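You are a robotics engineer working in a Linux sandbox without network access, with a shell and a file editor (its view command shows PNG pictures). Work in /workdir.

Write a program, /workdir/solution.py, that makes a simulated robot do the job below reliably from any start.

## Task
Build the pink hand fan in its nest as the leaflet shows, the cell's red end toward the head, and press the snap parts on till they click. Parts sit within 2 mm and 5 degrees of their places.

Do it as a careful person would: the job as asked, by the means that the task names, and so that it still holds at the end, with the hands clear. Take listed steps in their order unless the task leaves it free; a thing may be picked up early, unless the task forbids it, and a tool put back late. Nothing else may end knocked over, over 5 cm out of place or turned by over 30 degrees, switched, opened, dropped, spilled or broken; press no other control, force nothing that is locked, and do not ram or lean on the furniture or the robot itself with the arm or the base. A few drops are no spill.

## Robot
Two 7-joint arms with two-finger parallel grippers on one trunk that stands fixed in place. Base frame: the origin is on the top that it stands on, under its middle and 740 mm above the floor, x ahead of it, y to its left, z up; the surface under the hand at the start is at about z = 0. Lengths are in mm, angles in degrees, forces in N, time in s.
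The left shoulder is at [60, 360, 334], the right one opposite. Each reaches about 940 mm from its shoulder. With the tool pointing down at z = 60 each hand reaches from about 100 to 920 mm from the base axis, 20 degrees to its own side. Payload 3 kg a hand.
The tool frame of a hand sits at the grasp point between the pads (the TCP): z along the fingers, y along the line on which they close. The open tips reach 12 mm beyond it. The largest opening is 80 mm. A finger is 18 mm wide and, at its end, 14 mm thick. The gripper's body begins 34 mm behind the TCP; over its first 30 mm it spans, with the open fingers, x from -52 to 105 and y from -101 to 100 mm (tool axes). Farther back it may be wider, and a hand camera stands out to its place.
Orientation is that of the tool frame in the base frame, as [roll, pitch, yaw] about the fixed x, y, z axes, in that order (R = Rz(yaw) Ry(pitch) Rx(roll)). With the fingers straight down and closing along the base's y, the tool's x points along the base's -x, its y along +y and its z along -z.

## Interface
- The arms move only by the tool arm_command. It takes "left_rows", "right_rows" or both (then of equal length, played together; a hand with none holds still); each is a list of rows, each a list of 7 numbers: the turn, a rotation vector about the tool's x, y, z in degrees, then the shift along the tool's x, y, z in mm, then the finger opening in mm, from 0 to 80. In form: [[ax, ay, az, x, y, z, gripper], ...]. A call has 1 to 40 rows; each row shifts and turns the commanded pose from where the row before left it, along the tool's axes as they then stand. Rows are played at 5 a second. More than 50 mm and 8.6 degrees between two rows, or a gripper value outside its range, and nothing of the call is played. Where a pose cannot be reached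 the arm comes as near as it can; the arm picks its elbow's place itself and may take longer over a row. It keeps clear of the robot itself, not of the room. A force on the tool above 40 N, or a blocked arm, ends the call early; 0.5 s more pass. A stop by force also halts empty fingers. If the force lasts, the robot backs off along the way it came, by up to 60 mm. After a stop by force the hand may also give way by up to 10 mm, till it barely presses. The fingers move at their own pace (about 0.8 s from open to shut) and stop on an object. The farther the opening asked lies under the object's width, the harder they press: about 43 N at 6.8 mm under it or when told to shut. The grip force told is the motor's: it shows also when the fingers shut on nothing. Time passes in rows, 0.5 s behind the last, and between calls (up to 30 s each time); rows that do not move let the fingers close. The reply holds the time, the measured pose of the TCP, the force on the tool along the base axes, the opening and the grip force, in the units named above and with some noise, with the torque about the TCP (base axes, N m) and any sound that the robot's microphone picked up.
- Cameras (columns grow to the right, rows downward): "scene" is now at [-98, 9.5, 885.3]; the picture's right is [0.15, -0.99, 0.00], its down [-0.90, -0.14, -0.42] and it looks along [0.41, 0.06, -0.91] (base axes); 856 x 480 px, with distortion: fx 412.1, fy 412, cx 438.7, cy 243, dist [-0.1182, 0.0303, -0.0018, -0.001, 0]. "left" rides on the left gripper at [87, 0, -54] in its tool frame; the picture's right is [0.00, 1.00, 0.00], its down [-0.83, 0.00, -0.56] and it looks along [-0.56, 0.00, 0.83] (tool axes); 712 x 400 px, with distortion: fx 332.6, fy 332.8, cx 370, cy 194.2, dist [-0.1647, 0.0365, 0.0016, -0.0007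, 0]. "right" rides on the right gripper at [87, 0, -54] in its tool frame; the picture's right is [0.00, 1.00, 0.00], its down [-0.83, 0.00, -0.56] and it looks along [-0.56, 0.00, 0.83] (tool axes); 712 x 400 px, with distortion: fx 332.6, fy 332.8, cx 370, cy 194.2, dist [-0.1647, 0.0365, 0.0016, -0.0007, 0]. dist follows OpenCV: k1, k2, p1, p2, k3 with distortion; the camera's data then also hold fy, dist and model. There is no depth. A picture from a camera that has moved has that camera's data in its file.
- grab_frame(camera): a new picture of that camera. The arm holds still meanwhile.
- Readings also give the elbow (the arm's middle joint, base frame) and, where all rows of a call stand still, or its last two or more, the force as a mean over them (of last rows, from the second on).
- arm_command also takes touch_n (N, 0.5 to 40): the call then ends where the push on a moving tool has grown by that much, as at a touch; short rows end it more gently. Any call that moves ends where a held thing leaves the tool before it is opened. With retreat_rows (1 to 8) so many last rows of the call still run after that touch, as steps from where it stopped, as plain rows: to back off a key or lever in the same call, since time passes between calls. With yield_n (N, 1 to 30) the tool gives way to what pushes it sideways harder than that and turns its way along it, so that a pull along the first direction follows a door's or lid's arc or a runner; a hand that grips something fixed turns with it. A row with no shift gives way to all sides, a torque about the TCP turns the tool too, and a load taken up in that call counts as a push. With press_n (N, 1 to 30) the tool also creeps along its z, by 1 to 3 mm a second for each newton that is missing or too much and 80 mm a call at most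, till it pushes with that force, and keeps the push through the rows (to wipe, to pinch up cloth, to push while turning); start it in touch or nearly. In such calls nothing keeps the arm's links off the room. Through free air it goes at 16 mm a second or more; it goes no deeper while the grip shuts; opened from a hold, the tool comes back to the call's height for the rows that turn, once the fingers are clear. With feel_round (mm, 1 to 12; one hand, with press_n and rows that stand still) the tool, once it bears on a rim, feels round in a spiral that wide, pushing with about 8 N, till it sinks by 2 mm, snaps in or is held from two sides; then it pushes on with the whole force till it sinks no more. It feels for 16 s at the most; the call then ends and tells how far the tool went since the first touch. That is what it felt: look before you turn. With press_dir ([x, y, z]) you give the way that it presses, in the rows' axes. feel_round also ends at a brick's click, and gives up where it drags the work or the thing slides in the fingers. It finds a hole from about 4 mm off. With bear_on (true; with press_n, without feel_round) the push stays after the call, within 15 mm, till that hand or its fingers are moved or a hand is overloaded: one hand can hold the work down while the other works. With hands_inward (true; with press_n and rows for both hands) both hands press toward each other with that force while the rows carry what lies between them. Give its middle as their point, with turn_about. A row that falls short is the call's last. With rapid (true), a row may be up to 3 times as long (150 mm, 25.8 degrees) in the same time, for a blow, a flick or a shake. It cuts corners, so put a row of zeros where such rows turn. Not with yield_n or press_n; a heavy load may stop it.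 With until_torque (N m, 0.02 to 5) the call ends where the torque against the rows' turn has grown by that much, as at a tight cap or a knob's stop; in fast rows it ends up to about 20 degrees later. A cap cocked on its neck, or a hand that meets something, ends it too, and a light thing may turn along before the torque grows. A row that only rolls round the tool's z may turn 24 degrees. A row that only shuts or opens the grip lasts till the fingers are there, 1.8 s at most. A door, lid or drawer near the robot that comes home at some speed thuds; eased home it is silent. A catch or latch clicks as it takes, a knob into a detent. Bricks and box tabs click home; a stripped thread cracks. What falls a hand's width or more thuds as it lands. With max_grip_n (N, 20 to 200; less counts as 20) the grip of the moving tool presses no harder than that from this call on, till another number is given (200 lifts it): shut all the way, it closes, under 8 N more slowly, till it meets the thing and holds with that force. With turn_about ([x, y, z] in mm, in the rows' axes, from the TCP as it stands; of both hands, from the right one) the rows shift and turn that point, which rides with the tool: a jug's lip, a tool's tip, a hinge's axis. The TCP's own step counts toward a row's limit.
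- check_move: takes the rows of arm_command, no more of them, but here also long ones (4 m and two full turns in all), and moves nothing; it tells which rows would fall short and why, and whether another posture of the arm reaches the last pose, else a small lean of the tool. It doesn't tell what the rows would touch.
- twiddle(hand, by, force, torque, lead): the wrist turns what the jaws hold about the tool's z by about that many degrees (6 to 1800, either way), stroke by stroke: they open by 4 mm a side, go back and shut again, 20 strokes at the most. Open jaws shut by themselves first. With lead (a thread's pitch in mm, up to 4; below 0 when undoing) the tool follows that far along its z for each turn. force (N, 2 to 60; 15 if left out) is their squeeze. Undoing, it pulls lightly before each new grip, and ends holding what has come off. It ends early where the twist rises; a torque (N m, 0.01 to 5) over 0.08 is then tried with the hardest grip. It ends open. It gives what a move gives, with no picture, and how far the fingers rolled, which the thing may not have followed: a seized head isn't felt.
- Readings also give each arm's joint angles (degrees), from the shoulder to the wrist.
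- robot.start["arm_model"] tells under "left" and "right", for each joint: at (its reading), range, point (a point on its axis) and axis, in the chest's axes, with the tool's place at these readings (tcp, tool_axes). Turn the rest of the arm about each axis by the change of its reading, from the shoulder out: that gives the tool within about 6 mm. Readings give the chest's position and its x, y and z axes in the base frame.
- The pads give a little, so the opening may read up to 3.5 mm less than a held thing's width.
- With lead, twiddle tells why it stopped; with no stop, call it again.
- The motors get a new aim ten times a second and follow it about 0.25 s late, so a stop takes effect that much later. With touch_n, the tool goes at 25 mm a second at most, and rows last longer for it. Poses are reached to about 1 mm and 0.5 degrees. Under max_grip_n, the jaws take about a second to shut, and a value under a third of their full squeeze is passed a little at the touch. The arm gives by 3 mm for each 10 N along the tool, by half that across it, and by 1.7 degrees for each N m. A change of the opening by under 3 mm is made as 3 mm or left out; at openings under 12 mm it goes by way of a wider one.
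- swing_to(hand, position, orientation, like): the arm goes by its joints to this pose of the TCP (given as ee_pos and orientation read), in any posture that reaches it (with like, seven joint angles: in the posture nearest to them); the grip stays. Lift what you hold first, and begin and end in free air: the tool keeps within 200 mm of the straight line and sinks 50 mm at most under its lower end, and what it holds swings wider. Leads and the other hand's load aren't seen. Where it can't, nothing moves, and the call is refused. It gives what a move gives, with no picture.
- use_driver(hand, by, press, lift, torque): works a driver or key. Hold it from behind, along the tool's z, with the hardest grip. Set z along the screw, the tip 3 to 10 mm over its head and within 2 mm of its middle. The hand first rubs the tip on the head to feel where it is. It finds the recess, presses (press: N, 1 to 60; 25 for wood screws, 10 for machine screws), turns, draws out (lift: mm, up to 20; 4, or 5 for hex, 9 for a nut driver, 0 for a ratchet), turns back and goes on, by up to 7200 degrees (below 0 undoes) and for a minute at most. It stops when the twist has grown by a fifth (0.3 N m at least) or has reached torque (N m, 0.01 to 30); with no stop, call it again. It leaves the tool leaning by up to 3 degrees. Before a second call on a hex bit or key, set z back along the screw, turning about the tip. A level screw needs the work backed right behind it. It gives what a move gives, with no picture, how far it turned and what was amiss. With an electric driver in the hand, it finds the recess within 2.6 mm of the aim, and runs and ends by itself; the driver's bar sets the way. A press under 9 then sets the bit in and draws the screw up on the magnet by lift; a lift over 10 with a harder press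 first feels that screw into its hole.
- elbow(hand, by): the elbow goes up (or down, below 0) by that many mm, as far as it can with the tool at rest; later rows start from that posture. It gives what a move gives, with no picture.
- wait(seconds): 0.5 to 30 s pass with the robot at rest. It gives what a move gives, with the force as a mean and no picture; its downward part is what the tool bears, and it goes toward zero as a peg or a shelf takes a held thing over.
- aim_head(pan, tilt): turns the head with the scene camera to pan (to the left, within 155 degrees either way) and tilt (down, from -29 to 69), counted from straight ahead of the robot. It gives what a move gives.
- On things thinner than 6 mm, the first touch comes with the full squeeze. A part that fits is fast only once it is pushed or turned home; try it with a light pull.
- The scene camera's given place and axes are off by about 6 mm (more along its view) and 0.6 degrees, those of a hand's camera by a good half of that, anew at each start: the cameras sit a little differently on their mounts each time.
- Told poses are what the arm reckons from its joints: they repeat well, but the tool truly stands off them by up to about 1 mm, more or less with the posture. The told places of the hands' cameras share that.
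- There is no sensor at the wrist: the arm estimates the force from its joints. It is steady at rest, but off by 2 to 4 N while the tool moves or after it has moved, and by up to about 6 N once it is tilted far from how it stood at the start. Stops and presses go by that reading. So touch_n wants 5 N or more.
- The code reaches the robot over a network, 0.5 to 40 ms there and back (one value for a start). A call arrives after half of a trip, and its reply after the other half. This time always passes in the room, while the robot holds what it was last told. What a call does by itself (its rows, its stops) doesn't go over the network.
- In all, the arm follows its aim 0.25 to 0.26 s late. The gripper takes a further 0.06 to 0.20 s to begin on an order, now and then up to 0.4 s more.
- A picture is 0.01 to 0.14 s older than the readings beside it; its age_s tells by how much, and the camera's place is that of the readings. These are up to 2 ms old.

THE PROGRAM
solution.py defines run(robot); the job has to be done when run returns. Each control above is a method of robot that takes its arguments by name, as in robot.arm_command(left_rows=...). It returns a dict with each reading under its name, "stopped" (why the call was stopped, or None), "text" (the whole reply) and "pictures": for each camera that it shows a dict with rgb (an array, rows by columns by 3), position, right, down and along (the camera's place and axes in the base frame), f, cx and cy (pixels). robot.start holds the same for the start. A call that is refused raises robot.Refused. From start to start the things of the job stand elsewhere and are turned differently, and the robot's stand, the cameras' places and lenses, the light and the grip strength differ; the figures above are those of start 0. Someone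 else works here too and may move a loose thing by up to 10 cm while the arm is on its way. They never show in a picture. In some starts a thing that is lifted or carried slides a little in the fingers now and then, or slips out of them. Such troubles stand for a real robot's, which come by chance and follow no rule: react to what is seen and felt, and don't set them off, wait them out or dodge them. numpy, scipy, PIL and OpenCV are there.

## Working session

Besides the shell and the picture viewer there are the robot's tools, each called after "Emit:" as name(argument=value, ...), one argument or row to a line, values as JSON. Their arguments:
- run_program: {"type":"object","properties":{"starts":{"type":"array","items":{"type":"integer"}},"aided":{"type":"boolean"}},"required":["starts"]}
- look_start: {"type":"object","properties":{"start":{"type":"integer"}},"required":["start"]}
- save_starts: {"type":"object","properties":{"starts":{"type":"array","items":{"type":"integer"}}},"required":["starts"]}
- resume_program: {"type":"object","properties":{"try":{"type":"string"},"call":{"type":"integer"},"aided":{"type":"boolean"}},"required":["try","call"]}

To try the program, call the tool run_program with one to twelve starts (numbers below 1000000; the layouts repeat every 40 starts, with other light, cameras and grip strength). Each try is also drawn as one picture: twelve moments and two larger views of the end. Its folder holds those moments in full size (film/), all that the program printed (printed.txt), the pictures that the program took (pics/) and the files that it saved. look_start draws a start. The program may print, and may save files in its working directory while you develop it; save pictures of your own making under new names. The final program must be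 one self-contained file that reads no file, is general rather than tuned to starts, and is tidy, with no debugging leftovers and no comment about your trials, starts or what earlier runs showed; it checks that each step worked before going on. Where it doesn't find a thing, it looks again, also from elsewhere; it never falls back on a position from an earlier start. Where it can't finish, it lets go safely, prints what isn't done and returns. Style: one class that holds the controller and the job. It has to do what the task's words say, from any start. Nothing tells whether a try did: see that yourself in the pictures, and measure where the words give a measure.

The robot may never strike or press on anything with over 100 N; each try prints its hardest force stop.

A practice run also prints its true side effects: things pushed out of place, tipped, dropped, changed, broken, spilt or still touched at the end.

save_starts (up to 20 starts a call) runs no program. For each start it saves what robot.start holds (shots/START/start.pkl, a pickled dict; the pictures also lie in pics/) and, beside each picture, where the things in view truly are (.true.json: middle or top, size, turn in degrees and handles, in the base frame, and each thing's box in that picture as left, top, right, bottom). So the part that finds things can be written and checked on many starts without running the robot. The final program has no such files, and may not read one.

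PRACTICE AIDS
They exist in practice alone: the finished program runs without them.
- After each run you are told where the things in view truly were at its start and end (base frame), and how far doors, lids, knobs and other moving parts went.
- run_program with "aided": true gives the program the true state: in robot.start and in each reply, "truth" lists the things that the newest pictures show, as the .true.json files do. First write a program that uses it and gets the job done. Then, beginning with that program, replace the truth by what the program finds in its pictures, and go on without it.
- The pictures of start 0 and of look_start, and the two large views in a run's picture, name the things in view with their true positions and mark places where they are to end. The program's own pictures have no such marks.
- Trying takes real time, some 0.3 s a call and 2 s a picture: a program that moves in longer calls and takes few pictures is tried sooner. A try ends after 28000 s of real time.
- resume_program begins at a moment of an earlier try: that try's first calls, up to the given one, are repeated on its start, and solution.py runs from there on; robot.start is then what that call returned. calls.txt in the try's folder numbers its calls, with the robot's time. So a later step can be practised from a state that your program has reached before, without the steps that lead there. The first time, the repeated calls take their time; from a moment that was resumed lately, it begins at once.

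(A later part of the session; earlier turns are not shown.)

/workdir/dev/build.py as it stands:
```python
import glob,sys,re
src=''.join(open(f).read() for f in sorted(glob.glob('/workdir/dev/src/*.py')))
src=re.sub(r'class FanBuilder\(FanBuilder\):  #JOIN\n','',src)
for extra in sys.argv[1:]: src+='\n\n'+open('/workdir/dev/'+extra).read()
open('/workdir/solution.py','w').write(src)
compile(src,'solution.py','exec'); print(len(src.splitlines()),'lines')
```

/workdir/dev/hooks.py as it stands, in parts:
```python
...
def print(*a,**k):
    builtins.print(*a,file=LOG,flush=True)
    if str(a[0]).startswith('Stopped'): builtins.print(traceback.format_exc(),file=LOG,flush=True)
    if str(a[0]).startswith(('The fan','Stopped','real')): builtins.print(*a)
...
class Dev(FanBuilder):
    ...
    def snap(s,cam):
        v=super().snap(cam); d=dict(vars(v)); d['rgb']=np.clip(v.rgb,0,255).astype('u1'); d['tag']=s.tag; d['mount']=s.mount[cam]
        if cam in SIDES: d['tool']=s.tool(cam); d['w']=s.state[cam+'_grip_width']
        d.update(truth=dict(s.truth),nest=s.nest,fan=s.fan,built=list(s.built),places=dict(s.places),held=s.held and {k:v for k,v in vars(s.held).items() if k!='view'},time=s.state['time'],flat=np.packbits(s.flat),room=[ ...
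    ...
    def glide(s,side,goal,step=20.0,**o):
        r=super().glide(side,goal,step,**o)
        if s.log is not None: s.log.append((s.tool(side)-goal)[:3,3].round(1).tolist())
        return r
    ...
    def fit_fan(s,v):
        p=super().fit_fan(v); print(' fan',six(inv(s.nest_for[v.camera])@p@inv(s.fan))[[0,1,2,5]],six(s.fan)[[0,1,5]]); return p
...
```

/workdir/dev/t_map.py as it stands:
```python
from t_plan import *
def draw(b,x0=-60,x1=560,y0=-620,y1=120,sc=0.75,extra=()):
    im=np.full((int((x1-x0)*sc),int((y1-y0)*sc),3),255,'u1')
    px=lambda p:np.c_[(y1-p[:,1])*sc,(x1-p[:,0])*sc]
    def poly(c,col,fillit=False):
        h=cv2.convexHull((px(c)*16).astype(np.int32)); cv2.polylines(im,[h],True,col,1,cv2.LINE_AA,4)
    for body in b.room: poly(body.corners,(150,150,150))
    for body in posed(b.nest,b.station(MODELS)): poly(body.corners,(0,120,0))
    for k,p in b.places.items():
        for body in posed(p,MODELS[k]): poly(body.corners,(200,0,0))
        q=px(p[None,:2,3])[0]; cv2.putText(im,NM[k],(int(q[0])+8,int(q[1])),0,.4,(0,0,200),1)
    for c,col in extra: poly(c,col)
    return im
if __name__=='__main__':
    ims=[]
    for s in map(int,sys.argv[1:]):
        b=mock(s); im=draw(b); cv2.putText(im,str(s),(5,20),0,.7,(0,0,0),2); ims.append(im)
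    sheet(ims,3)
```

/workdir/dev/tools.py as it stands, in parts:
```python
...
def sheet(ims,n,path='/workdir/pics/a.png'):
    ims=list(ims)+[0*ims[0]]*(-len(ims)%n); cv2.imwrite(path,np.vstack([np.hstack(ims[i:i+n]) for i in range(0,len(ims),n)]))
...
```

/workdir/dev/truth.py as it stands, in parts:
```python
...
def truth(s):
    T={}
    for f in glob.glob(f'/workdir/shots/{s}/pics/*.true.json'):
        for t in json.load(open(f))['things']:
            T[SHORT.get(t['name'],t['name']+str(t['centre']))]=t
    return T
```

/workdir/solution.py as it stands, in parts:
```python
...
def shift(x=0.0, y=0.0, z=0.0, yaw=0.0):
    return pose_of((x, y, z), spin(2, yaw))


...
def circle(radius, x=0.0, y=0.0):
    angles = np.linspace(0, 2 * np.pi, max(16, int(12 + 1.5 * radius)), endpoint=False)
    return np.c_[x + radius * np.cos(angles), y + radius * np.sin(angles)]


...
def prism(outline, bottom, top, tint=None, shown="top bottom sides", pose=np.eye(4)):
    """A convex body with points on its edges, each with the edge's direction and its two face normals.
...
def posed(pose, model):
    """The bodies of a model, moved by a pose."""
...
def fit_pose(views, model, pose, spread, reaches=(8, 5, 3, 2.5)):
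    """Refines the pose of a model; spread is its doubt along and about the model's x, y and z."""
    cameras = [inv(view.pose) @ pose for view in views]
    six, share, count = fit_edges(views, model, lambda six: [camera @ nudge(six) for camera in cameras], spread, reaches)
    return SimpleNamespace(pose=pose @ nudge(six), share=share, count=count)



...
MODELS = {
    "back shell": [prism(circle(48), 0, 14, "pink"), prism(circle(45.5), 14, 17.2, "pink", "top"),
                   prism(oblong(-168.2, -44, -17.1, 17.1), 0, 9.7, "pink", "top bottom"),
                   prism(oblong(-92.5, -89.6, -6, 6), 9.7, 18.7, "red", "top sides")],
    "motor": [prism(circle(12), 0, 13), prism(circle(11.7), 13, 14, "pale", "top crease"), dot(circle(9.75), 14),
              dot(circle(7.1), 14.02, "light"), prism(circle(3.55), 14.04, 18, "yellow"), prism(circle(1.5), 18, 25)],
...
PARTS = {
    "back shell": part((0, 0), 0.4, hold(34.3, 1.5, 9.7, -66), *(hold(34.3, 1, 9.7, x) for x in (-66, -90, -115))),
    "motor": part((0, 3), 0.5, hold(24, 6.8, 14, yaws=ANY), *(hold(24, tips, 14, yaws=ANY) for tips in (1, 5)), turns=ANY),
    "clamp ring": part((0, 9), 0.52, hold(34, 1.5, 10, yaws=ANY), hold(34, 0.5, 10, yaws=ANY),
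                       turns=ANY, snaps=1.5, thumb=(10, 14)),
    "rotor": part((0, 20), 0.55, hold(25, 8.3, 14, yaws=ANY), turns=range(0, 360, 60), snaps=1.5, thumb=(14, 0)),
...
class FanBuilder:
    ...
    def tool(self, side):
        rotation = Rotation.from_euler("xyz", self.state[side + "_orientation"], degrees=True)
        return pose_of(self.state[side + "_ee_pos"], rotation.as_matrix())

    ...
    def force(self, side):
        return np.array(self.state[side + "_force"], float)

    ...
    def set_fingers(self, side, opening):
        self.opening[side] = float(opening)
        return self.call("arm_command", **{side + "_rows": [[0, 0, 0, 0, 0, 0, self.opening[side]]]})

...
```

```bash
cd /workdir/dev; cat > x_stem.py <<'E'
STEM=[prism(circle(3),29.5,32.8,'light','top sides')]
class Dev2(Dev):
    def gauge(s,side,label,model,covered=True):
        s.tag='gauge '+label; v=s.snap(side); built=s.built; s.built=list(PARTS)[:9]; fan=s.fan; p=s.fit_fan(v); s.built=built; s.fan=fan
        cov=fit_pose([v],posed(PARTS['handle shell'].seat,MODELS['handle shell'][:1]),p,[1,1,1,.01,.01,.5],(4,2.5,2.5))
        st=fit_pose([v],model,cov.pose,[2,2,.02,.01,.01,.01],(6,4,2.5,2.5)); t=s.truth['switch board']; u=s.truth['back shell']
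        print('  GAUGE',label,(inv(cov.pose)@st.pose)[:2,3].round(1),np.subtract(t['centre'],u['centre'])[:2]+(12,0),t['yaw']-u['yaw'],t['tilt'],t['foot_top_z'])
    def let_go(s,side,slack=9):
        n=s.held and s.held.name; super().let_go(side,slack)
        if n=='handle shell' and s.tag.startswith('over'): s.gauge(side,'released',posed(shift(-68),STEM))
    def insert(s):
        n=s.held.name; side=s.held.side; r=super().insert()
        if r and n=='handle shell': s.set_fingers(side,43); s.gauge(side,'pressed',posed(shift(-68),STEM))
        if r and n=='push button':
            B=posed(PARTS[n].seat,MODELS[n]); s.set_fingers(side,26); s.gauge(side,'final',B); goal=s.goal; up=s.tool(side)
            for d in ((1,0),(-1,0),(0,1),(0,-1)):
                s.glide(side,shift(z=10)@goal,10); s.glide(side,goal,2,touch_n=8); s.set_fingers(side,0); f=s.force(side); t=s.tool(side)
                s.glide(side,shift(3.2*d[0],3.2*d[1])@t,0.5,touch_n=10); print('  PUSH',d,(s.tool(side)-t)[:3,3].round(1),(s.force(side)-f).round(0))
                s.glide(side,shift(1.2*d[0],1.2*d[1])@t,1); s.set_fingers(side,26); s.glide(side,up,12); s.gauge(side,str(d),B)
        return r
Dev=Dev2
E
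python build.py hooks.py x_stem.py && python -m pyflakes ../solution.py | head
```

```text
1881 lines
python3.13: No module named pyflakes
```

Emit:
run_program(
  starts=[1021,1022,1018,1041,1044,1045,1047,1048,1051,1052,1053,1054],
  aided=true,
)

```text
start 1021: the program ran to its end; ended at 749 s after 556 calls; force stops 0; side effects: none; picture: runs/042_start1021/film.png
truly, at the start (base frame, mm): fan back shell middle [313.0, 530.0, 10.0], turned -92.0 degrees; small fan motor middle [340.0, 49.0, 13.0], turned 12.0 degrees; motor clamp ring middle [63.0, 83.0, 5.0], turned 58.0 degrees; six-bladed rotor middle [566.0, 45.0, 7.0], turned 160.0 degrees; front guard middle [449.0, 702.0, 16.0], turned -92.0 degrees; guard badge middle [123.0, 170.0, 5.0], turned -30.0 degrees; push button middle [133.0, 70.0, 5.0], turned -47.0 degrees; hand fan leaflet middle [618.0, 351.0, 133.0], turned -89.0 degrees; unfinished fan middle [381.0, -163.0, 34.0], turned -93.0 degrees; unfinished fan middle [466.0, -248.0, 34.0], turned -87.0 degrees; cell rest middle [288.0, 165.0, 9.0], turned -90.0 degrees; unfinished fan middle [291.0, -249.0, 34.0], turned -85.0 degrees; unfinished fan middle [466.0, -328.0, 34.0], turned -92.0 degrees
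truly, at the end (base frame, mm): fan back shell middle [353.0, 329.0, 20.0], turned -90.0 degrees; switch board middle [341.0, 329.0, 34.0], turned -89.0 degrees; six-bladed rotor middle [413.0, 330.0, 37.0], turned -149.0 degrees; front guard middle [413.0, 329.0, 40.0], turned -132.0 degrees; guard badge middle [413.0, 329.0, 53.0], turned -103.0 degrees; handle shell middle [304.0, 329.0, 29.0], turned -90.0 degrees; push button middle [345.0, 329.0, 43.0], turned -127.0 degrees
The fan is built.
real 825 cpu 96

start 1022: the program ran to its end; ended at 568 s after 457 calls; force stops 0; side effects: none; picture: runs/042_start1022/film.png
truly, at the start (base frame, mm): fan back shell middle [379.0, 176.0, 10.0], turned -84.0 degrees; small fan motor middle [194.0, -5.0, 13.0], turned 111.0 degrees; switch board middle [341.0, -333.0, 10.0], turned 46.0 degrees; motor clamp ring middle [156.0, -156.0, 5.0], turned 75.0 degrees; six-bladed rotor middle [474.0, -228.0, 7.0], turned -79.0 degrees; front guard middle [241.0, 363.0, 16.0], turned -143.0 degrees; guard badge middle [298.0, -341.0, 5.0], turned 56.0 degrees; rechargeable cell middle [426.0, -112.0, 9.0], turned 109.0 degrees; handle shell middle [176.0, 179.0, 9.0], turned -7.0 degrees; push button middle [296.0, -64.0, 5.0], turned 166.0 degrees; hand fan leaflet middle [617.0, 68.0, 133.0], turned -89.0 degrees; unfinished fan middle [381.0, -463.0, 34.0], turned -93.0 degrees; unfinished fan middle [466.0, -547.0, 34.0], turned -87.0 degrees; unfinished fan middle [466.0, -628.0, 34.0], turned -92.0 degrees
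truly, at the end (base frame, mm): fan back shell middle [352.0, 30.0, 20.0], turned -90.0 degrees; switch board middle [340.0, 29.0, 34.0], turned -92.0 degrees; six-bladed rotor middle [413.0, 29.0, 37.0], turned -89.0 degrees; front guard middle [412.0, 30.0, 40.0], turned 97.0 degrees; guard badge middle [412.0, 30.0, 53.0], turned 76.0 degrees; rechargeable cell middle [286.0, 30.0, 24.0], turned -90.0 degrees; handle shell middle [304.0, 30.0, 29.0], turned -90.0 degrees; push button middle [344.0, 29.0, 43.0], turned 82.0 degrees
The fan is built.
real 639 cpu 59

start 1018: the program ran to its end; ended at 670 s after 507 calls; force stops 0; side effects: none; picture: runs/042_start1018/film.png
truly, at the start (base frame, mm): fan back shell middle [513.0, 301.0, 10.0], turned 26.0 degrees; small fan motor middle [415.0, -170.0, 13.0], turned -100.0 degrees; switch board middle [310.0, -355.0, 10.0], turned -134.0 degrees; six-bladed rotor middle [499.0, -386.0, 7.0], turned 152.0 degrees; front guard middle [315.0, 312.0, 16.0], turned -98.0 degrees; guard badge middle [424.0, -279.0, 5.0], turned 8.0 degrees; rechargeable cell middle [322.0, -446.0, 9.0], turned -16.0 degrees; handle shell middle [155.0, -123.0, 9.0], turned -170.0 degrees; push button middle [410.0, -392.0, 5.0], turned 124.0 degrees; hand fan leaflet middle [627.0, -70.0, 133.0], turned -90.0 degrees; unfinished fan middle [381.0, -563.0, 34.0], turned -93.0 degrees; cell rest middle [288.0, -235.0, 9.0], turned -90.0 degrees; unfinished fan middle [291.0, -649.0, 34.0], turned -85.0 degrees; unfinished fan middle [466.0, -648.0, 34.0], turned -87.0 degrees; unfinished fan middle [291.0, -722.0, 34.0], turned -94.0 degrees; unfinished fan middle [466.0, -728.0, 34.0], turned -92.0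 degrees
truly, at the end (base frame, mm): fan back shell middle [352.0, -71.0, 20.0], turned -90.0 degrees; switch board middle [340.0, -71.0, 34.0], turned -92.0 degrees; motor clamp ring middle [412.0, -70.0, 24.0], turned -151.0 degrees; six-bladed rotor middle [413.0, -71.0, 37.0], turned -153.0 degrees; front guard middle [412.0, -70.0, 40.0], turned -138.0 degrees; guard badge middle [412.0, -70.0, 53.0], turned 28.0 degrees; handle shell middle [304.0, -71.0, 29.0], turned -90.0 degrees; push button middle [344.0, -72.0, 43.0], turned 122.0 degrees
The fan is built.
real 738 cpu 82

start 1041: the program ran to its end; ended at 31 s after 18 calls; force stops 0; side effects: none; picture: runs/042_start1041/film.png
truly, at the start (base frame, mm): fan back shell middle [292.0, 597.0, 10.0], turned 92.0 degrees; small fan motor middle [201.0, 20.0, 13.0], turned 104.0 degrees; motor clamp ring middle [413.0, 218.0, 5.0], turned 90.0 degrees; six-bladed rotor middle [386.0, 119.0, 7.0], turned -103.0 degrees; front guard middle [422.0, 842.0, 16.0], turned -20.0 degrees; guard badge middle [58.0, 188.0, 5.0], turned -56.0 degrees; rechargeable cell middle [436.0, 282.0, 9.0], turned 45.0 degrees; push button middle [160.0, 157.0, 5.0], turned -120.0 degrees; hand fan leaflet middle [594.0, 402.0, 133.0], turned -89.0 degrees; unfinished fan middle [466.0, -148.0, 34.0], turned -87.0 degrees; unfinished fan middle [381.0, -63.0, 34.0], turned -93.0 degrees; cell rest middle [288.0, 265.0, 9.0], turned -90.0 degrees; unfinished fan middle [466.0, -228.0, 34.0], turned -92.0 degrees; unfinished fan middle [291.0, -149.0, 34.0], turned -85.0 degrees
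truly, at the end (base frame, mm): fan back shell middle [292.0, 597.0, 10.0], turned 92.0 degrees; small fan motor middle [201.0, 20.0, 13.0], turned 104.0 degrees; motor clamp ring middle [413.0, 218.0, 5.0], turned 90.0 degrees; six-bladed rotor middle [386.0, 119.0, 7.0], turned -103.0 degrees; front guard middle [422.0, 842.0, 16.0], turned -20.0 degrees; guard badge middle [58.0, 188.0, 5.0], turned -56.0 degrees; rechargeable cell middle [436.0, 282.0, 9.0], turned 45.0 degrees; push button middle [160.0, 157.0, 5.0], turned -120.0 degrees
Stopped: the nest was not found. Not fitted: back shell, motor, clamp ring, rotor, front guard, badge, cell, switch board, handle shell, push button.
real 43 cpu 13

start 1044: the program ran to its end; ended at 714 s after 546 calls; force stops 0; side effects: none; picture: runs/042_start1044/film.png
truly, at the start (base frame, mm): fan back shell middle [267.0, 193.0, 10.0], turned -97.0 degrees; small fan motor middle [184.0, -254.0, 13.0], turned -90.0 degrees; switch board middle [368.0, -349.0, 16.0], turned -122.0 degrees; motor clamp ring middle [47.0, -85.0, 5.0], turned 50.0 degrees; six-bladed rotor middle [321.0, -243.0, 7.0], turned 18.0 degrees; front guard middle [505.0, 345.0, 16.0], turned -177.0 degrees; guard badge middle [259.0, -343.0, 5.0], turned -112.0 degrees; rechargeable cell middle [343.0, -100.0, 9.0], turned 178.0 degrees; handle shell middle [44.0, 191.0, 9.0], turned -49.0 degrees; push button middle [352.0, -344.0, 5.0], turned -14.0 degrees; hand fan leaflet middle [519.0, 30.0, 133.0], turned -90.0 degrees; unfinished fan middle [281.0, -463.0, 34.0], turned -93.0 degrees; unfinished fan middle [366.0, -547.0, 34.0], turned -87.0 degrees; unfinished fan middle [366.0, -628.0, 34.0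], turned -92.0 degrees; unfinished fan middle [191.0, -549.0, 34.0], turned -85.0 degrees; unfinished fan middle [191.0, -622.0, 34.0], turned -94.0 degrees
truly, at the end (base frame, mm): fan back shell middle [253.0, 29.0, 20.0], turned -90.0 degrees; switch board middle [241.0, 29.0, 34.0], turned -90.0 degrees; motor clamp ring middle [313.0, 29.0, 24.0], turned -87.0 degrees; six-bladed rotor middle [313.0, 29.0, 37.0], turned 29.0 degrees; front guard middle [313.0, 29.0, 40.0], turned -117.0 degrees; guard badge middle [313.0, 29.0, 53.0], turned 8.0 degrees; rechargeable cell middle [187.0, 29.0, 24.0], turned -90.0 degrees; handle shell middle [204.0, 29.0, 29.0], turned -90.0 degrees; push button middle [245.0, 29.0, 43.0], turned 104.0 degrees
The fan is built.
real 805 cpu 101

start 1045: the program ran to its end; ended at 614 s after 492 calls; force stops 0; side effects: none; picture: runs/042_start1045/film.png
truly, at the start (base frame, mm): fan back shell middle [255.0, 537.0, 10.0], turned -85.0 degrees; small fan motor middle [380.0, 152.0, 13.0], turned 159.0 degrees; switch board middle [346.0, 64.0, 10.0], turned 50.0 degrees; motor clamp ring middle [463.0, 161.0, 5.0], turned -54.0 degrees; six-bladed rotor middle [407.0, -30.0, 7.0], turned -5.0 degrees; front guard middle [377.0, 731.0, 16.0], turned 35.0 degrees; guard badge middle [115.0, 90.0, 5.0], turned -126.0 degrees; rechargeable cell middle [124.0, 6.0, 9.0], turned 99.0 degrees; handle shell middle [472.0, 603.0, 9.0], turned 99.0 degrees; push button middle [423.0, 235.0, 5.0], turned 5.0 degrees; hand fan leaflet middle [627.0, 330.0, 133.0], turned -90.0 degrees; cell rest middle [288.0, 165.0, 9.0], turned -90.0 degrees; unfinished fan middle [381.0, -163.0, 34.0],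 turned -93.0 degrees
truly, at the end (base frame, mm): fan back shell middle [352.0, 329.0, 20.0], turned -90.0 degrees; switch board middle [340.0, 329.0, 34.0], turned -93.0 degrees; motor clamp ring middle [412.0, 330.0, 24.0], turned -53.0 degrees; six-bladed rotor middle [413.0, 329.0, 37.0], turned 27.0 degrees; front guard middle [412.0, 330.0, 40.0], turned -6.0 degrees; guard badge middle [412.0, 330.0, 53.0], turned 34.0 degrees; handle shell middle [304.0, 329.0, 29.0], turned -90.0 degrees; push button middle [344.0, 328.0, 43.0], turned -78.0 degrees
The fan is built.
real 681 cpu 64

start 1047: the program ran to its end; ended at 659 s after 533 calls; force stops 0; side effects: none; picture: runs/042_start1047/film.png
truly, at the start (base frame, mm): fan back shell middle [371.0, 79.0, 10.0], turned -98.0 degrees; small fan motor middle [441.0, -237.0, 13.0], turned 75.0 degrees; switch board middle [269.0, -375.0, 10.0], turned 133.0 degrees; motor clamp ring middle [404.0, -169.0, 5.0], turned -153.0 degrees; six-bladed rotor middle [363.0, -359.0, 7.0], turned 86.0 degrees; front guard middle [422.0, 219.0, 16.0], turned 175.0 degrees; guard badge middle [309.0, -456.0, 5.0], turned -163.0 degrees; rechargeable cell middle [422.0, -70.0, 19.0], turned 23.0 degrees; handle shell middle [140.0, 211.0, 9.0], turned 100.0 degrees; push button middle [478.0, -175.0, 5.0], turned -63.0 degrees; hand fan leaflet middle [623.0, -60.0, 133.0], turned -90.0 degrees; unfinished fan middle [381.0, -563.0, 34.0], turned -93.0 degrees; unfinished fan middle [466.0, -647.0, 34.0], turned -87.0 degrees; unfinished fan middle [291.0, -649.0, 34.0], turned -85.0 degrees; unfinished fan middle [466.0, -728.0, 34.0], turned -92.0 degrees; unfinished fan middle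 [291.0, -722.0, 34.0], turned -94.0 degrees
truly, at the end (base frame, mm): fan back shell middle [353.0, -71.0, 20.0], turned -90.0 degrees; six-bladed rotor middle [413.0, -71.0, 37.0], turned 90.0 degrees; front guard middle [413.0, -71.0, 40.0], turned 155.0 degrees; guard badge middle [413.0, -71.0, 53.0], turned -43.0 degrees; rechargeable cell middle [287.0, -70.0, 24.0], turned -90.0 degrees; handle shell middle [304.0, -71.0, 29.0], turned -90.0 degrees; push button middle [346.0, -70.0, 43.0], turned -43.0 degrees
The fan is built.
real 749 cpu 77

start 1048: the program ran to its end; ended at 523 s after 451 calls; force stops 1, the hardest at 43 N; side effects: none; picture: runs/042_start1048/film.png
truly, at the start (base frame, mm): fan back shell middle [328.0, 114.0, 10.0], turned -102.0 degrees; small fan motor middle [380.0, -349.0, 13.0], turned 98.0 degrees; switch board middle [452.0, -212.0, 10.0], turned -141.0 degrees; motor clamp ring middle [149.0, -139.0, 5.0], turned 32.0 degrees; six-bladed rotor middle [492.0, -431.0, 7.0], turned 73.0 degrees; front guard middle [517.0, 267.0, 16.0], turned -135.0 degrees; guard badge middle [178.0, -234.0, 5.0], turned 38.0 degrees; rechargeable cell middle [474.0, -119.0, 19.0], turned 167.0 degrees; handle shell middle [221.0, 279.0, 9.0], turned -156.0 degrees; push button middle [383.0, -215.0, 5.0], turned -61.0 degrees; hand fan leaflet middle [627.0, -70.0, 133.0], turned -90.0 degrees; cell rest middle [288.0, -235.0, 9.0], turned -90.0 degrees; unfinished fan middle [381.0, -563.0, 34.0], turned -93.0 degrees
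truly, at the end (base frame, mm): fan back shell middle [353.0, -71.0, 20.0], turned -90.0 degrees; switch board middle [343.0, -72.0, 34.0], turned -91.0 degrees; six-bladed rotor middle [414.0, -71.0, 37.0], turned 96.0 degrees; front guard middle [413.0, -71.0, 40.0], turned -116.0 degrees; guard badge middle [413.0, -71.0, 53.0], turned 139.0 degrees; rechargeable cell middle [287.0, -71.0, 24.0], turned -90.0 degrees; handle shell middle [305.0, -71.0, 29.0], turned -90.0 degrees; push button middle [346.0, -72.0, 43.0], turned 159.0 degrees
The fan is built.
real 625 cpu 53

start 1051: the program ran to its end; ended at 595 s after 494 calls; force stops 0; side effects: none; picture: runs/042_start1051/film.png
truly, at the start (base frame, mm): fan back shell middle [373.0, 203.0, 10.0], turned -93.0 degrees; small fan motor middle [383.0, -315.0, 13.0], turned 179.0 degrees; switch board middle [350.0, -260.0, 10.0], turned 112.0 degrees; motor clamp ring middle [340.0, -230.0, 5.0], turned -40.0 degrees; six-bladed rotor middle [125.0, -150.0, 7.0], turned 29.0 degrees; front guard middle [456.0, 390.0, 16.0], turned -167.0 degrees; guard badge middle [217.0, -302.0, 5.0], turned 60.0 degrees; rechargeable cell middle [346.0, -10.0, 19.0], turned -162.0 degrees; handle shell middle [308.0, 384.0, 9.0], turned -175.0 degrees; push button middle [485.0, -213.0, 5.0], turned -158.0 degrees; hand fan leaflet middle [613.0, 30.0, 133.0], turned -92.0 degrees; unfinished fan middle [381.0, -463.0, 34.0], turned -93.0 degrees; unfinished fan middle [466.0, -547.0, 34.0], turned -87.0 degrees
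truly, at the end (base frame, mm): fan back shell middle [353.0, 29.0, 20.0], turned -90.0 degrees; switch board middle [341.0, 29.0, 34.0], turned -90.0 degrees; six-bladed rotor middle [413.0, 29.0, 37.0], turned 89.0 degrees; front guard middle [413.0, 29.0, 40.0], turned 153.0 degrees; guard badge middle [413.0, 29.0, 53.0], turned -154.0 degrees; rechargeable cell middle [287.0, 29.0, 24.0], turned -90.0 degrees; handle shell middle [304.0, 29.0, 29.0], turned -90.0 degrees; push button middle [345.0, 29.0, 43.0], turned 22.0 degrees
The fan is built.
real 675 cpu 73

start 1052: the program ran to its end; ended at 527 s after 450 calls; force stops 0; side effects: none; picture: runs/042_start1052/film.png
truly, at the start (base frame, mm): fan back shell middle [364.0, 71.0, 10.0], turned -107.0 degrees; small fan motor middle [459.0, -219.0, 13.0], turned 113.0 degrees; switch board middle [487.0, -373.0, 10.0], turned 88.0 degrees; motor clamp ring middle [276.0, -334.0, 5.0], turned -137.0 degrees; six-bladed rotor middle [570.0, -372.0, 7.0], turned -121.0 degrees; front guard middle [406.0, 220.0, 16.0], turned -97.0 degrees; guard badge middle [416.0, -363.0, 5.0], turned 106.0 degrees; rechargeable cell middle [104.0, -165.0, 9.0], turned -29.0 degrees; handle shell middle [233.0, 255.0, 9.0], turned 73.0 degrees; push button middle [315.0, -434.0, 5.0], turned 48.0 degrees; hand fan leaflet middle [627.0, -70.0, 133.0], turned -90.0 degrees; cell rest middle [288.0, -235.0, 9.0], turned -90.0 degrees; unfinished fan middle [381.0, -563.0, 34.0], turned -93.0 degrees; unfinished fan middle [466.0, -647.0, 34.0], turned -87.0 degrees; unfinished fan middle [291.0, -649.0, 34.0], turned -85.0 degrees
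truly, at the end (base frame, mm): fan back shell middle [353.0, -71.0, 20.0], turned -90.0 degrees; six-bladed rotor middle [413.0, -71.0, 37.0], turned -149.0 degrees; front guard middle [413.0, -71.0, 40.0], turned -138.0 degrees; guard badge middle [413.0, -71.0, 53.0], turned 146.0 degrees; rechargeable cell middle [287.0, -71.0, 24.0], turned -90.0 degrees; handle shell middle [304.0, -71.0, 29.0], turned -90.0 degrees; push button middle [345.0, -71.0, 43.0], turned -111.0 degrees
The fan is built.
real 612 cpu 48

start 1053: the program ran to its end; ended at 610 s after 504 calls; force stops 1, the hardest at 40 N; side effects: none; picture: runs/042_start1053/film.png
truly, at the start (base frame, mm): fan back shell middle [289.0, 215.0, 10.0], turned -111.0 degrees; small fan motor middle [79.0, -145.0, 13.0], turned 157.0 degrees; switch board middle [331.0, 90.0, 20.0], turned 162.0 degrees; motor clamp ring middle [226.0, -241.0, 5.0], turned 166.0 degrees; six-bladed rotor middle [471.0, -288.0, 7.0], turned -75.0 degrees; front guard middle [266.0, 426.0, 16.0], turned -166.0 degrees; guard badge middle [424.0, -169.0, 5.0], turned -58.0 degrees; rechargeable cell middle [311.0, 11.0, 19.0], turned 10.0 degrees; handle shell middle [531.0, 375.0, 9.0], turned -129.0 degrees; push button middle [186.0, 103.0, 5.0], turned 53.0 degrees; hand fan leaflet middle [608.0, 31.0, 133.0], turned -87.0 degrees; cell rest middle [288.0, -135.0, 9.0], turned -90.0 degrees; unfinished fan middle [381.0, -463.0, 34.0], turned -93.0 degrees
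truly, at the end (base frame, mm): fan back shell middle [353.0, 29.0, 20.0], turned -90.0 degrees; switch board middle [341.0, 29.0, 34.0], turned -91.0 degrees; motor clamp ring middle [413.0, 29.0, 24.0], turned -174.0 degrees; six-bladed rotor middle [413.0, 29.0, 37.0], turned -83.0 degrees; front guard middle [413.0, 29.0, 40.0], turned 34.0 degrees; guard badge middle [413.0, 29.0, 53.0], turned -38.0 degrees; handle shell middle [305.0, 29.0, 29.0], turned -90.0 degrees; push button middle [345.0, 29.0, 43.0], turned -29.0 degrees
The fan is built.
real 686 cpu 68

start 1054: the program ran to its end; ended at 676 s after 578 calls; force stops 0; side effects: none; picture: runs/042_start1054/film.png
truly, at the start (base frame, mm): fan back shell middle [373.0, 150.0, 10.0], turned -90.0 degrees; small fan motor middle [165.0, -224.0, 13.0], turned -13.0 degrees; switch board middle [392.0, -140.0, 20.0], turned 140.0 degrees; motor clamp ring middle [389.0, -141.0, 5.0], turned -117.0 degrees; six-bladed rotor middle [541.0, -281.0, 7.0], turned -175.0 degrees; front guard middle [447.0, 413.0, 16.0], turned -136.0 degrees; guard badge middle [307.0, -354.0, 5.0], turned 10.0 degrees; rechargeable cell middle [304.0, -91.0, 12.0], turned -13.0 degrees; handle shell middle [175.0, 218.0, 9.0], turned -121.0 degrees; push button middle [130.0, -93.0, 5.0], turned -148.0 degrees; hand fan leaflet middle [609.0, 53.0, 133.0], turned -86.0 degrees; unfinished fan middle [381.0, -463.0, 34.0], turned -93.0 degrees; unfinished fan middle [466.0, -547.0, 34.0], turned -87.0 degrees; cell rest middle [292.0, -149.0, 9.0], turned -103.0 degrees; unfinished fan middle [466.0, -628.0, 34.0], turned -92.0 degrees; unfinished fan middle [291.0, -549.0, 34.0], turned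 -85.0 degrees
truly, at the end (base frame, mm): fan back shell middle [353.0, 29.0, 20.0], turned -90.0 degrees; motor clamp ring middle [413.0, 29.0, 24.0], turned -57.0 degrees; six-bladed rotor middle [413.0, 29.0, 37.0], turned -151.0 degrees; front guard middle [413.0, 29.0, 40.0], turned -136.0 degrees; guard badge middle [413.0, 29.0, 53.0], turned 104.0 degrees; handle shell middle [304.0, 29.0, 29.0], turned -90.0 degrees; push button middle [345.0, 28.0, 43.0], turned -76.0 degrees
The fan is built.
real 737 cpu 75
```

```bash
cd /workdir; for f in runs/042_*; do echo "# $f"; grep -E "GAUGE|PUSH" $f/log.txt | sed 's/GAUGE//; s/PUSH/P/; s/  */ /g; s/\[ /[/g' | tr '\n' '|' | sed 's/| P/\n   P/g'; echo; done; ls runs/042_start1041/pics
```

```text
# runs/042_start1018
 released [-2. -0.1] [0. 0.] 0.0 0 [24.0, 44.0]| pressed [0.2 -0.9] [-1. 0.] 0.0 0 [24.0, 44.0]| final [0.3 -0.1] [0. 0.] 0.0 0 [24.0, 44.0]
   P (1, 0) [0.8 -0.2 0.2] [-7. 1. 1.]| (1, 0) [0.1 0.3] [0. 0.] 0.0 0 [24.0, 44.0]
   P (-1, 0) [-2.3 -0.2 0.4] [3. -1. -1.]| (-1, 0) [-0.5 -0.6] [0. -1.] 0.0 0 [24.0, 44.0]
   P (0, 1) [0.1 1.9 0.1] [1. -4. 0.]| (0, 1) [-0.2 0.7] [-1. 1.] 2.0 0 [24.0, 44.0]
   P (0, -1) [-0.3 -2.4 0.7] [2. 6. -2.]| (0, -1) [-0.2 -1.1] [0. 0.] -2.0 0 [24.0, 44.0]|
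# runs/042_start1021
 released [1.3 0.2] [1. 0.] 0.0 0 [24.0, 44.0]| pressed [0.9 0.4] [1. 0.] 0.0 0 [24.0, 44.0]| final [0.3 0.6] [1. 0.] 0.0 0 [24.0, 44.0]
   P (1, 0) [1.2 0.2 -0.1] [-5. -1. 2.]| (1, 0) [0.1 0.4] [0. 0.] 0.0 0 [24.0, 44.0]
   P (-1, 0) [-2.1 0.6 -0.1] [4. -0. -0.]| (-1, 0) [-0.5 0.5] [0. 1.] 0.0 0 [24.0, 44.0]
   P (0, 1) [0.9 1.5 0.1] [-0. -6. 3.]| (0, 1) [-0.2 1. ] [0. 1.] 2.0 0 [24.0, 44.0]
   P (0, -1) [-0.2 -2.2 0.3] [1. 4. -1.]| (0, -1) [-0.3 0. ] [0. 0.] 1.0 0 [24.0, 44.0]|
# runs/042_start1022
 released [-2.3 -0.4] [0. 0.] 0.0 0 [24.0, 44.0]| pressed [-0.1 0.3] [0. 1.] 2.0 0 [24.0, 44.0]| final [0.3 -0. ] [0. 0.] 1.0 0 [24.0, 44.0]
   P (1, 0) [1.6 0. 0.4] [-7. 1. 1.]| (1, 0) [-0.1 -0. ] [0. 0.] 0.0 0 [24.0, 44.0]
   P (-1, 0) [-1.7 -0.3 0.3] [6. -0. 1.]| (-1, 0) [-0.2 0.8] [0. 1.] 3.0 0 [24.0, 44.0]
   P (0, 1) [-0.1 2.5 0.1] [-0. -3. 1.]| (0, 1) [-0.3 0.6] [-1. 1.] 2.0 0 [24.0, 44.0]
   P (0, -1) [-0.2 -2.1 0.2] [0. 4. 0.]| (0, -1) [-0.3 -1.3] [0. -1.] -2.0 0 [24.0, 44.0]|
# runs/042_start1041

# runs/042_start1044
 released [-1.8 -0.4] [0. 0.] 0.0 0 [24.0, 44.0]| pressed [-0.3 0.3] [0. 0.] 0.0 0 [24.0, 44.0]| final [0.2 -0.3] [0. 0.] 0.0 0 [24.0, 44.0]
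   P (1, 0) [1.9 -0.7 0.3] [-7. -1. 1.]| (1, 0) [0. 0.3] [0. 1.] 0.0 0 [24.0, 44.0]
   P (-1, 0) [-2.1 -0.1 0. ] [3. 0. -0.]| (-1, 0) [-0.6 0.1] [0. 0.] 0.0 0 [24.0, 44.0]
   P (0, 1) [0.2 2. 0.3] [0. -6. 2.]| (0, 1) [-0.2 1.1] [-1. 1.] 3.0 0 [24.0, 44.0]
   P (0, -1) [0.1 -2. 0.1] [-0. 4. -0.]| (0, -1) [-0.2 -0.6] [0. 0.] 0.0 0 [24.0, 44.0]|
# runs/042_start1045
 released [-0.7 -1.3] [0. 0.] 0.0 0 [24.0, 44.0]| pressed [0.7 -0.6] [0. 0.] 0.0 0 [24.0, 44.0]| final [0.2 -0.1] [0. 0.] 0.0 0 [24.0, 44.0]
   P (1, 0) [1.2 0.1 -0.2] [-4. 0. 1.]| (1, 0) [0. 0.2] [0. 0.] 0.0 0 [24.0, 44.0]
   P (-1, 0) [-2.1 0.7 0.1] [3. -2. -0.]| (-1, 0) [-0.4 -0.4] [-1. 0.] -1.0 0 [24.0, 44.0]
   P (0, 1) [0.8 1.9 0.1] [-2. -5. 1.]| (0, 1) [-0.3 0.3] [0. 0.] 0.0 0 [24.0, 44.0]
   P (0, -1) [-0.4 -2.1 0.4] [1. 6. 0.]| (0, -1) [-0.2 -1.1] [0. 0.] -3.0 0 [24.0, 44.0]|
# runs/042_start1047
 released [-1.4 -0.4] [1. 0.] 0.0 0 [24.0, 44.0]| pressed [1.8 -0.1] [1. 0.] 1.0 1 [23.0, 44.0]| final [1.4 0.4] [2. 1.] 1.0 1 [23.0, 44.0]
   P (1, 0) [1.6 -0.2 0.2] [-7. 1. 2.]| (1, 0) [1.3 0.4] [1. 0.] 1.0 1 [23.0, 44.0]
   P (-1, 0) [-1.4 0. 0.5] [5. -1. -1.]| (-1, 0) [1.3 0.4] [2. 1.] 1.0 1 [23.0, 44.0]
   P (0, 1) [0.3 1. 0.2] [3. -7. 2.]| (0, 1) [1.3 0.5] [1. 1.] 1.0 1 [23.0, 44.0]
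   P (0, -1) [0.4 -1.7 1.2] [-0. 5. -0.]| (0, -1) [1.2 0.4] [2. 1.] 1.0 1 [23.0, 44.0]|
# runs/042_start1048
 released [2.6 -0.7] [1. 0.] -1.0 2 [23.0, 44.0]| pressed [1.9 -1. ] [2. 0.] -1.0 2 [23.0, 44.0]| final [0.7 -1.3] [2. 0.] -1.0 2 [23.0, 44.0]
   P (1, 0) [1. 0.2 -0.3] [-8. -2. 0.]| (1, 0) [0.9 -1.3] [1. -1.] -1.0 2 [23.0, 44.0]
   P (-1, 0) [-1.5 -0.1 0.6] [6. -1. -1.]| (-1, 0) [0.7 -1.3] [2. -1.] -1.0 2 [23.0, 44.0]
   P (0, 1) [0.4 0.6 0.9] [2. -7. 2.]| (0, 1) [0.8 -1.2] [1. -1.] 0.0 2 [23.0, 44.0]
   P (0, -1) [0.5 -1.5 0.5] [-1. 6. 1.]| (0, -1) [0.8 -1.2] [2. -1.] -1.0 2 [23.0, 44.0]|
# runs/042_start1051
 released [1.5 -0.7] [0. 0.] 0.0 0 [24.0, 44.0]| pressed [0.8 -0.4] [0. 0.] 0.0 0 [24.0, 44.0]| final [-0.1 0.1] [0. 1.] 0.0 0 [24.0, 44.0]
   P (1, 0) [1. 0.3 0.2] [-5. -1. 1.]| (1, 0) [0.1 -0.2] [0. 0.] 0.0 0 [24.0, 44.0]
   P (-1, 0) [-1.7 -0.2 0. ] [4. -1. 1.]| (-1, 0) [-0.5 0.5] [0. 1.] 2.0 0 [24.0, 44.0]
   P (0, 1) [0.1 1.7 0. ] [1. -5. 1.]| (0, 1) [-0.2 0.9] [0. 1.] 3.0 0 [24.0, 44.0]
   P (0, -1) [0. -2.3 0.3] [2. 5. 1.]| (0, -1) [-0.3 -0.5] [0. 0.] 0.0 0 [24.0, 44.0]|
# runs/042_start1052
 released [-1. -1.2] [-1. 0.] 0.0 0 [24.0, 44.0]| pressed [0.2 0.2] [0. 0.] 0.0 0 [24.0, 44.0]| final [0.2 0.1] [0. 0.] 0.0 0 [24.0, 44.0]
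   P (1, 0) [1.9 -0.3 0.3] [-6. 2. 3.]| (1, 0) [-0.1 0.3] [0. 0.] 1.0 0 [24.0, 44.0]
   P (-1, 0) [-2.5 0. 0.5] [5. 0. 1.]| (-1, 0) [-0.4 0.4] [0. 1.] 0.0 0 [24.0, 44.0]
   P (0, 1) [0. 1.5 -0.1] [-0. -6. 2.]| (0, 1) [-0.3 0.8] [0. 1.] 2.0 0 [24.0, 44.0]
   P (0, -1) [0.2 -2.4 0.2] [0. 6. -1.]| (0, -1) [-0.3 -0.2] [0. 0.] 1.0 0 [24.0, 44.0]|
# runs/042_start1053
 released [-1.6 0. ] [1. 0.] 0.0 0 [24.0, 44.0]| pressed [0.2 -1.1] [0. 0.] 0.0 0 [24.0, 44.0]| final [0.1 0.1] [0. 0.] 0.0 0 [24.0, 44.0]
   P (1, 0) [2.1 0.9 0.5] [-6. -1. 2.]| (1, 0) [-0.1 -0.1] [0. 0.] 0.0 0 [24.0, 44.0]
   P (-1, 0) [-2.3 0.1 0. ] [3. 1. -0.]| (-1, 0) [-0.5 -0.6] [0. 0.] 0.0 0 [24.0, 44.0]
   P (0, 1) [0.5 1.5 0.1] [-0. -5. 1.]| (0, 1) [-0.4 0.3] [0. 0.] 0.0 0 [24.0, 44.0]
   P (0, -1) [0.4 -2.5 0.1] [0. 3. 0.]| (0, -1) [-0.4 -0.7] [0. 0.] -1.0 0 [24.0, 44.0]|
# runs/042_start1054
 released [0.7 -0.1] [0. 0.] 0.0 0 [24.0, 44.0]| pressed [0.4 -0. ] [0. 1.] 0.0 0 [24.0, 44.0]| final [0. 0.4] [1. 1.] 0.0 0 [24.0, 44.0]
   P (1, 0) [1.1 0.2 0.2] [-6. 1. 2.]| (1, 0) [-0.1 -0.2] [0. 0.] -1.0 0 [24.0, 44.0]
   P (-1, 0) [-2.8 0.4 0.6] [5. -1. -1.]| (-1, 0) [-0.3 0.2] [0. 0.] 0.0 0 [24.0, 44.0]
   P (0, 1) [0. 2.4 0.6] [1. -5. -1.]| (0, 1) [-0.6 0.3] [0. 1.] 0.0 0 [24.0, 44.0]
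   P (0, -1) [0.2 -1.4 0. ] [-0. 3. -0.]| (0, -1) [-0.2 -1.2] [0. -1.] -3.0 0 [24.0, 44.0]|
000_left.json
000_left.png
000_right.json
000_right.png
000_scene.json
000_scene.png
005_scene.json
005_scene.png
010_scene.json
010_scene.png
015_scene.json
015_scene.png
020_scene.json
020_scene.png
```

```bash
cd /workdir/dev; cat > t_tmp.py <<'E'
from replay import *
F=sorted(glob.glob('/workdir/runs/042_start1041/pics/*scene.png')); print(F)
sheet([cv2.resize(cv2.imread(f),None,fx=.8,fy=.8) for f in F[:4]],2)
E
python t_tmp.py
```

```text
['/workdir/runs/042_start1041/pics/000_scene.png', '/workdir/runs/042_start1041/pics/005_scene.png', '/workdir/runs/042_start1041/pics/010_scene.png', '/workdir/runs/042_start1041/pics/015_scene.png', '/workdir/runs/042_start1041/pics/020_scene.png']
```

View /workdir/pics/a.png

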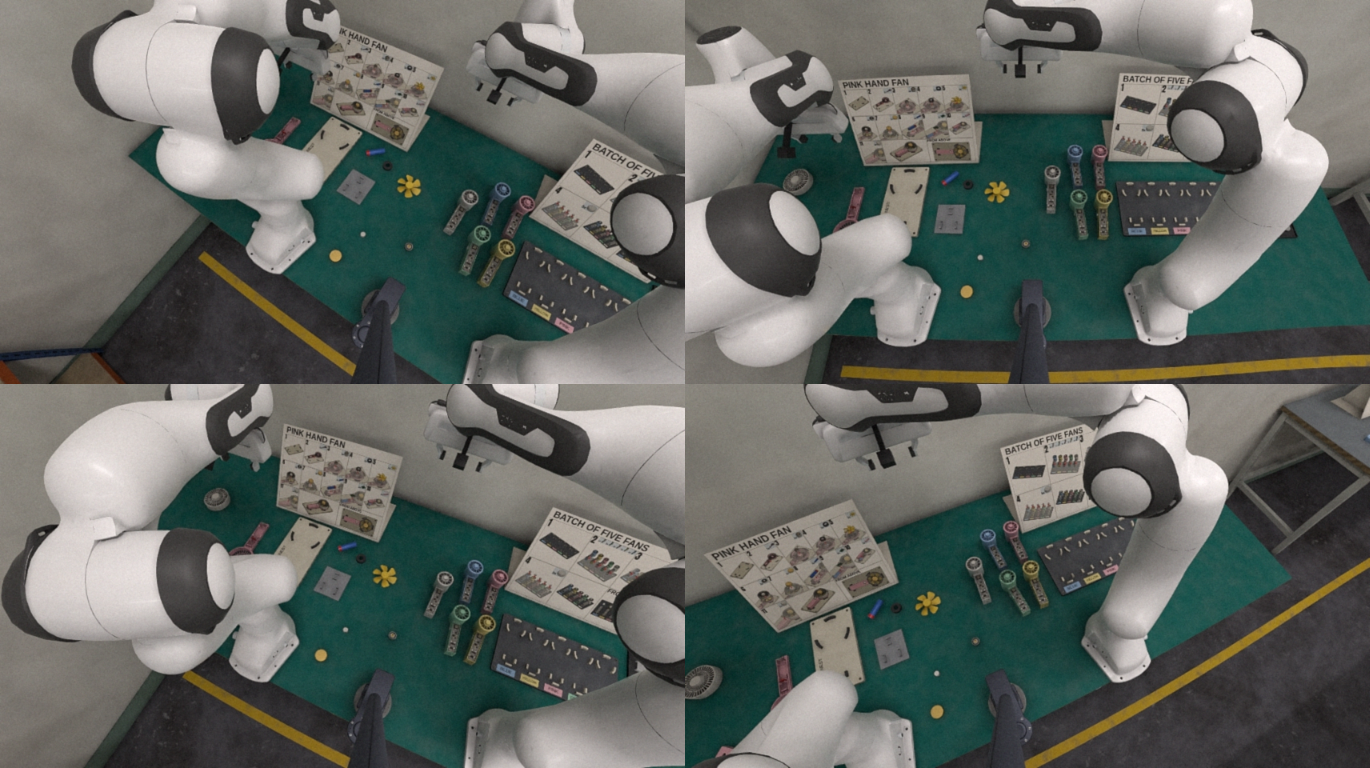

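```bash
cd /workdir/dev; ./tl 042 1048 "===== switch" 30 | grep -vE "grip |fit "; ./tl 042 1047 "===== switch" 30 | grep -vE "grip |fit "; grep -h -A1 "^ lower" ../runs/042_*/log.txt | grep -B0 "press" | awk 'NR%10==0' | head -0; for f in ../runs/042_*; do awk '/===== handle/{f=1} /===== push/{f=0} f&&/press|lower/{print substr($0,1,130)}' $f/log.txt | tail -1; done
```

```text
===== switch board 284 356.6
 gripped [ 0.02 -0.02 -0.07  0.02] ('TRUE', [3.7, -0.1, 5.2], 0, 0)
 take True 297 11.2 29.5
 slide True [0. 0. 0.] [0.82 0.82 0.82 0.82] ('TRUE', [3.9, 0.1, 5.1], 0, 0)
 fan [ 0.03 -0.13  0.13 -0.11] [ 0.02 -0.32  0.09]
 lower -0.2 [[-0.1, -0.4, -0.2], [-0.1, -0.3, 0.2], [-0.0, -0.4, 2.8]] [-0.2 -0.3  1. ] 306
 press False -0.2/3 -0.2/6 -0.2/9 -0.2/14 -0.2/16 -0.2/3 [ 0.29 -0.71]
 insert True ([343.0, -71.0, 34.0], [23.0, 44.0], -91.0, 1)
===== handle shell 314 389.5
 gripped [ 0.14  0.09 -0.17  0.01] ('TRUE', [0.2, -0.7, 7.7], 0, 0)
 take True 330 33.5 30.3
 slide True [ 0. -0.  0.] [0.77 0.77 0.77 0.77] ('TRUE', [-0.4, -0.3, 7.5], 0, 0)
 fan [-0.   -0.37 -0.11 -0.08] [ 0.   -0.44  0.13]
 lower 1.3 [[-0.4, 0.5, -0.1], [-0.1, -0.5, 0.2], [0.2, 0.0, 4.3]] [2.5 0.  0. ] 338
 fan [ 0.25 -0.23  0.16 -0.01] [0. 0. 0.]
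  GAUGE released [ 2.6 -0.7] [1. 0.] -1.0 2 [23.0, 44.0]
 lower 1.7 [[-0.2, 0.5, 0.2], [-0.0, 0.6, 0.1], [0.3, 0.4, 2.7]] [2.1 0.4 1.7] 348
 press True 1.7/2 1.6/5 1.5/14 1.4/15 1.3/18 1.3/20 0.2/21 0.6/0 [0.38 0.04]
 insert True ([305.0, -71.0, 29.0], [20.0, 38.0], -90.0, 0)
 fan [ 0.6  -0.01  0.34 -0.04] [0. 0. 0.]
  GAUGE pressed [ 1.9 -1. ] [2. 0.] -1.0 2 [23.0, 44.0]
===== push button 360 440.9
===== switch board 306 405.8
  swing right [ 266. -378.   65.] [-34.  11.  42. 162. 145. -12.  -1.] [-4.  0.  6.  1. -6. -0.  8.] None
 gripped [ 0.04  0.06 -0.06  0.1 ] ('TRUE', [4.5, -0.1, 5.3], 0, 0)
 take True 319 11.1 38.1
  REFUSED swing_to right [ 388. -167.  101.] [-42, 11, 53, 164, 133, -13, 14] [24, 3, 13, 161, 57, 9, 9] it found no way there; nothing
 slide True [ 0. -0.  0.] [0.63 0.63 0.63 0.63] ('TRUE', [4.5, -0.3, 5.2], 0, 1)
 fan [ 0.3  -0.07  0.3  -0.05] [-0.07  0.22 -0.06]
 lower 0.1 [[0.1, 0.2, -0.1], [0.2, 0.2, 0.2], [0.0, 0.0, 3.1]] [-0.3  0.8  1. ] 329
 press False 0.1/4 0.1/7 0.1/10 -0.0/16 -0.0/18 0.1/4 [ 0.51 -0.08]
 insert True ([342.0, -70.0, 34.0], [24.0, 44.0], -90.0, 0)
===== handle shell 337 443.3
 take True 348 33.3 38.2
 handy? handle shell [238. 155.] 45 ('right', 40, np.True_)
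 lower 2.6 [[0.2, 0.6, 0.1], [-0.0, 0.2, 0.2], [0.1, 0.2, 10.6]] [-0.4 -0.8  1.6] 354
 aside handle shell True [238.06 155.37  45.05]
 unsure handle shell True
  GAUGE pressed [ 0.2 -0.9] [-1.  0.] 0.0 0 [24.0, 44.0]
  GAUGE pressed [0.9 0.4] [1. 0.] 0.0 0 [24.0, 44.0]
  GAUGE pressed [-0.1  0.3] [0. 1.] 2.0 0 [24.0, 44.0]
  GAUGE pressed [-0.3  0.3] [0. 0.] 0.0 0 [24.0, 44.0]
  GAUGE pressed [ 0.7 -0.6] [0. 0.] 0.0 0 [24.0, 44.0]
  GAUGE pressed [ 1.8 -0.1] [1. 0.] 1.0 1 [23.0, 44.0]
  GAUGE pressed [ 1.9 -1. ] [2. 0.] -1.0 2 [23.0, 44.0]
  GAUGE pressed [ 0.8 -0.4] [0. 0.] 0.0 0 [24.0, 44.0]
  GAUGE pressed [0.2 0.2] [0. 0.] 0.0 0 [24.0, 44.0]
  GAUGE pressed [ 0.2 -1.1] [0. 0.] 0.0 0 [24.0, 44.0]
  GAUGE pressed [ 0.4 -0. ] [0. 1.] 0.0 0 [24.0, 44.0]
```

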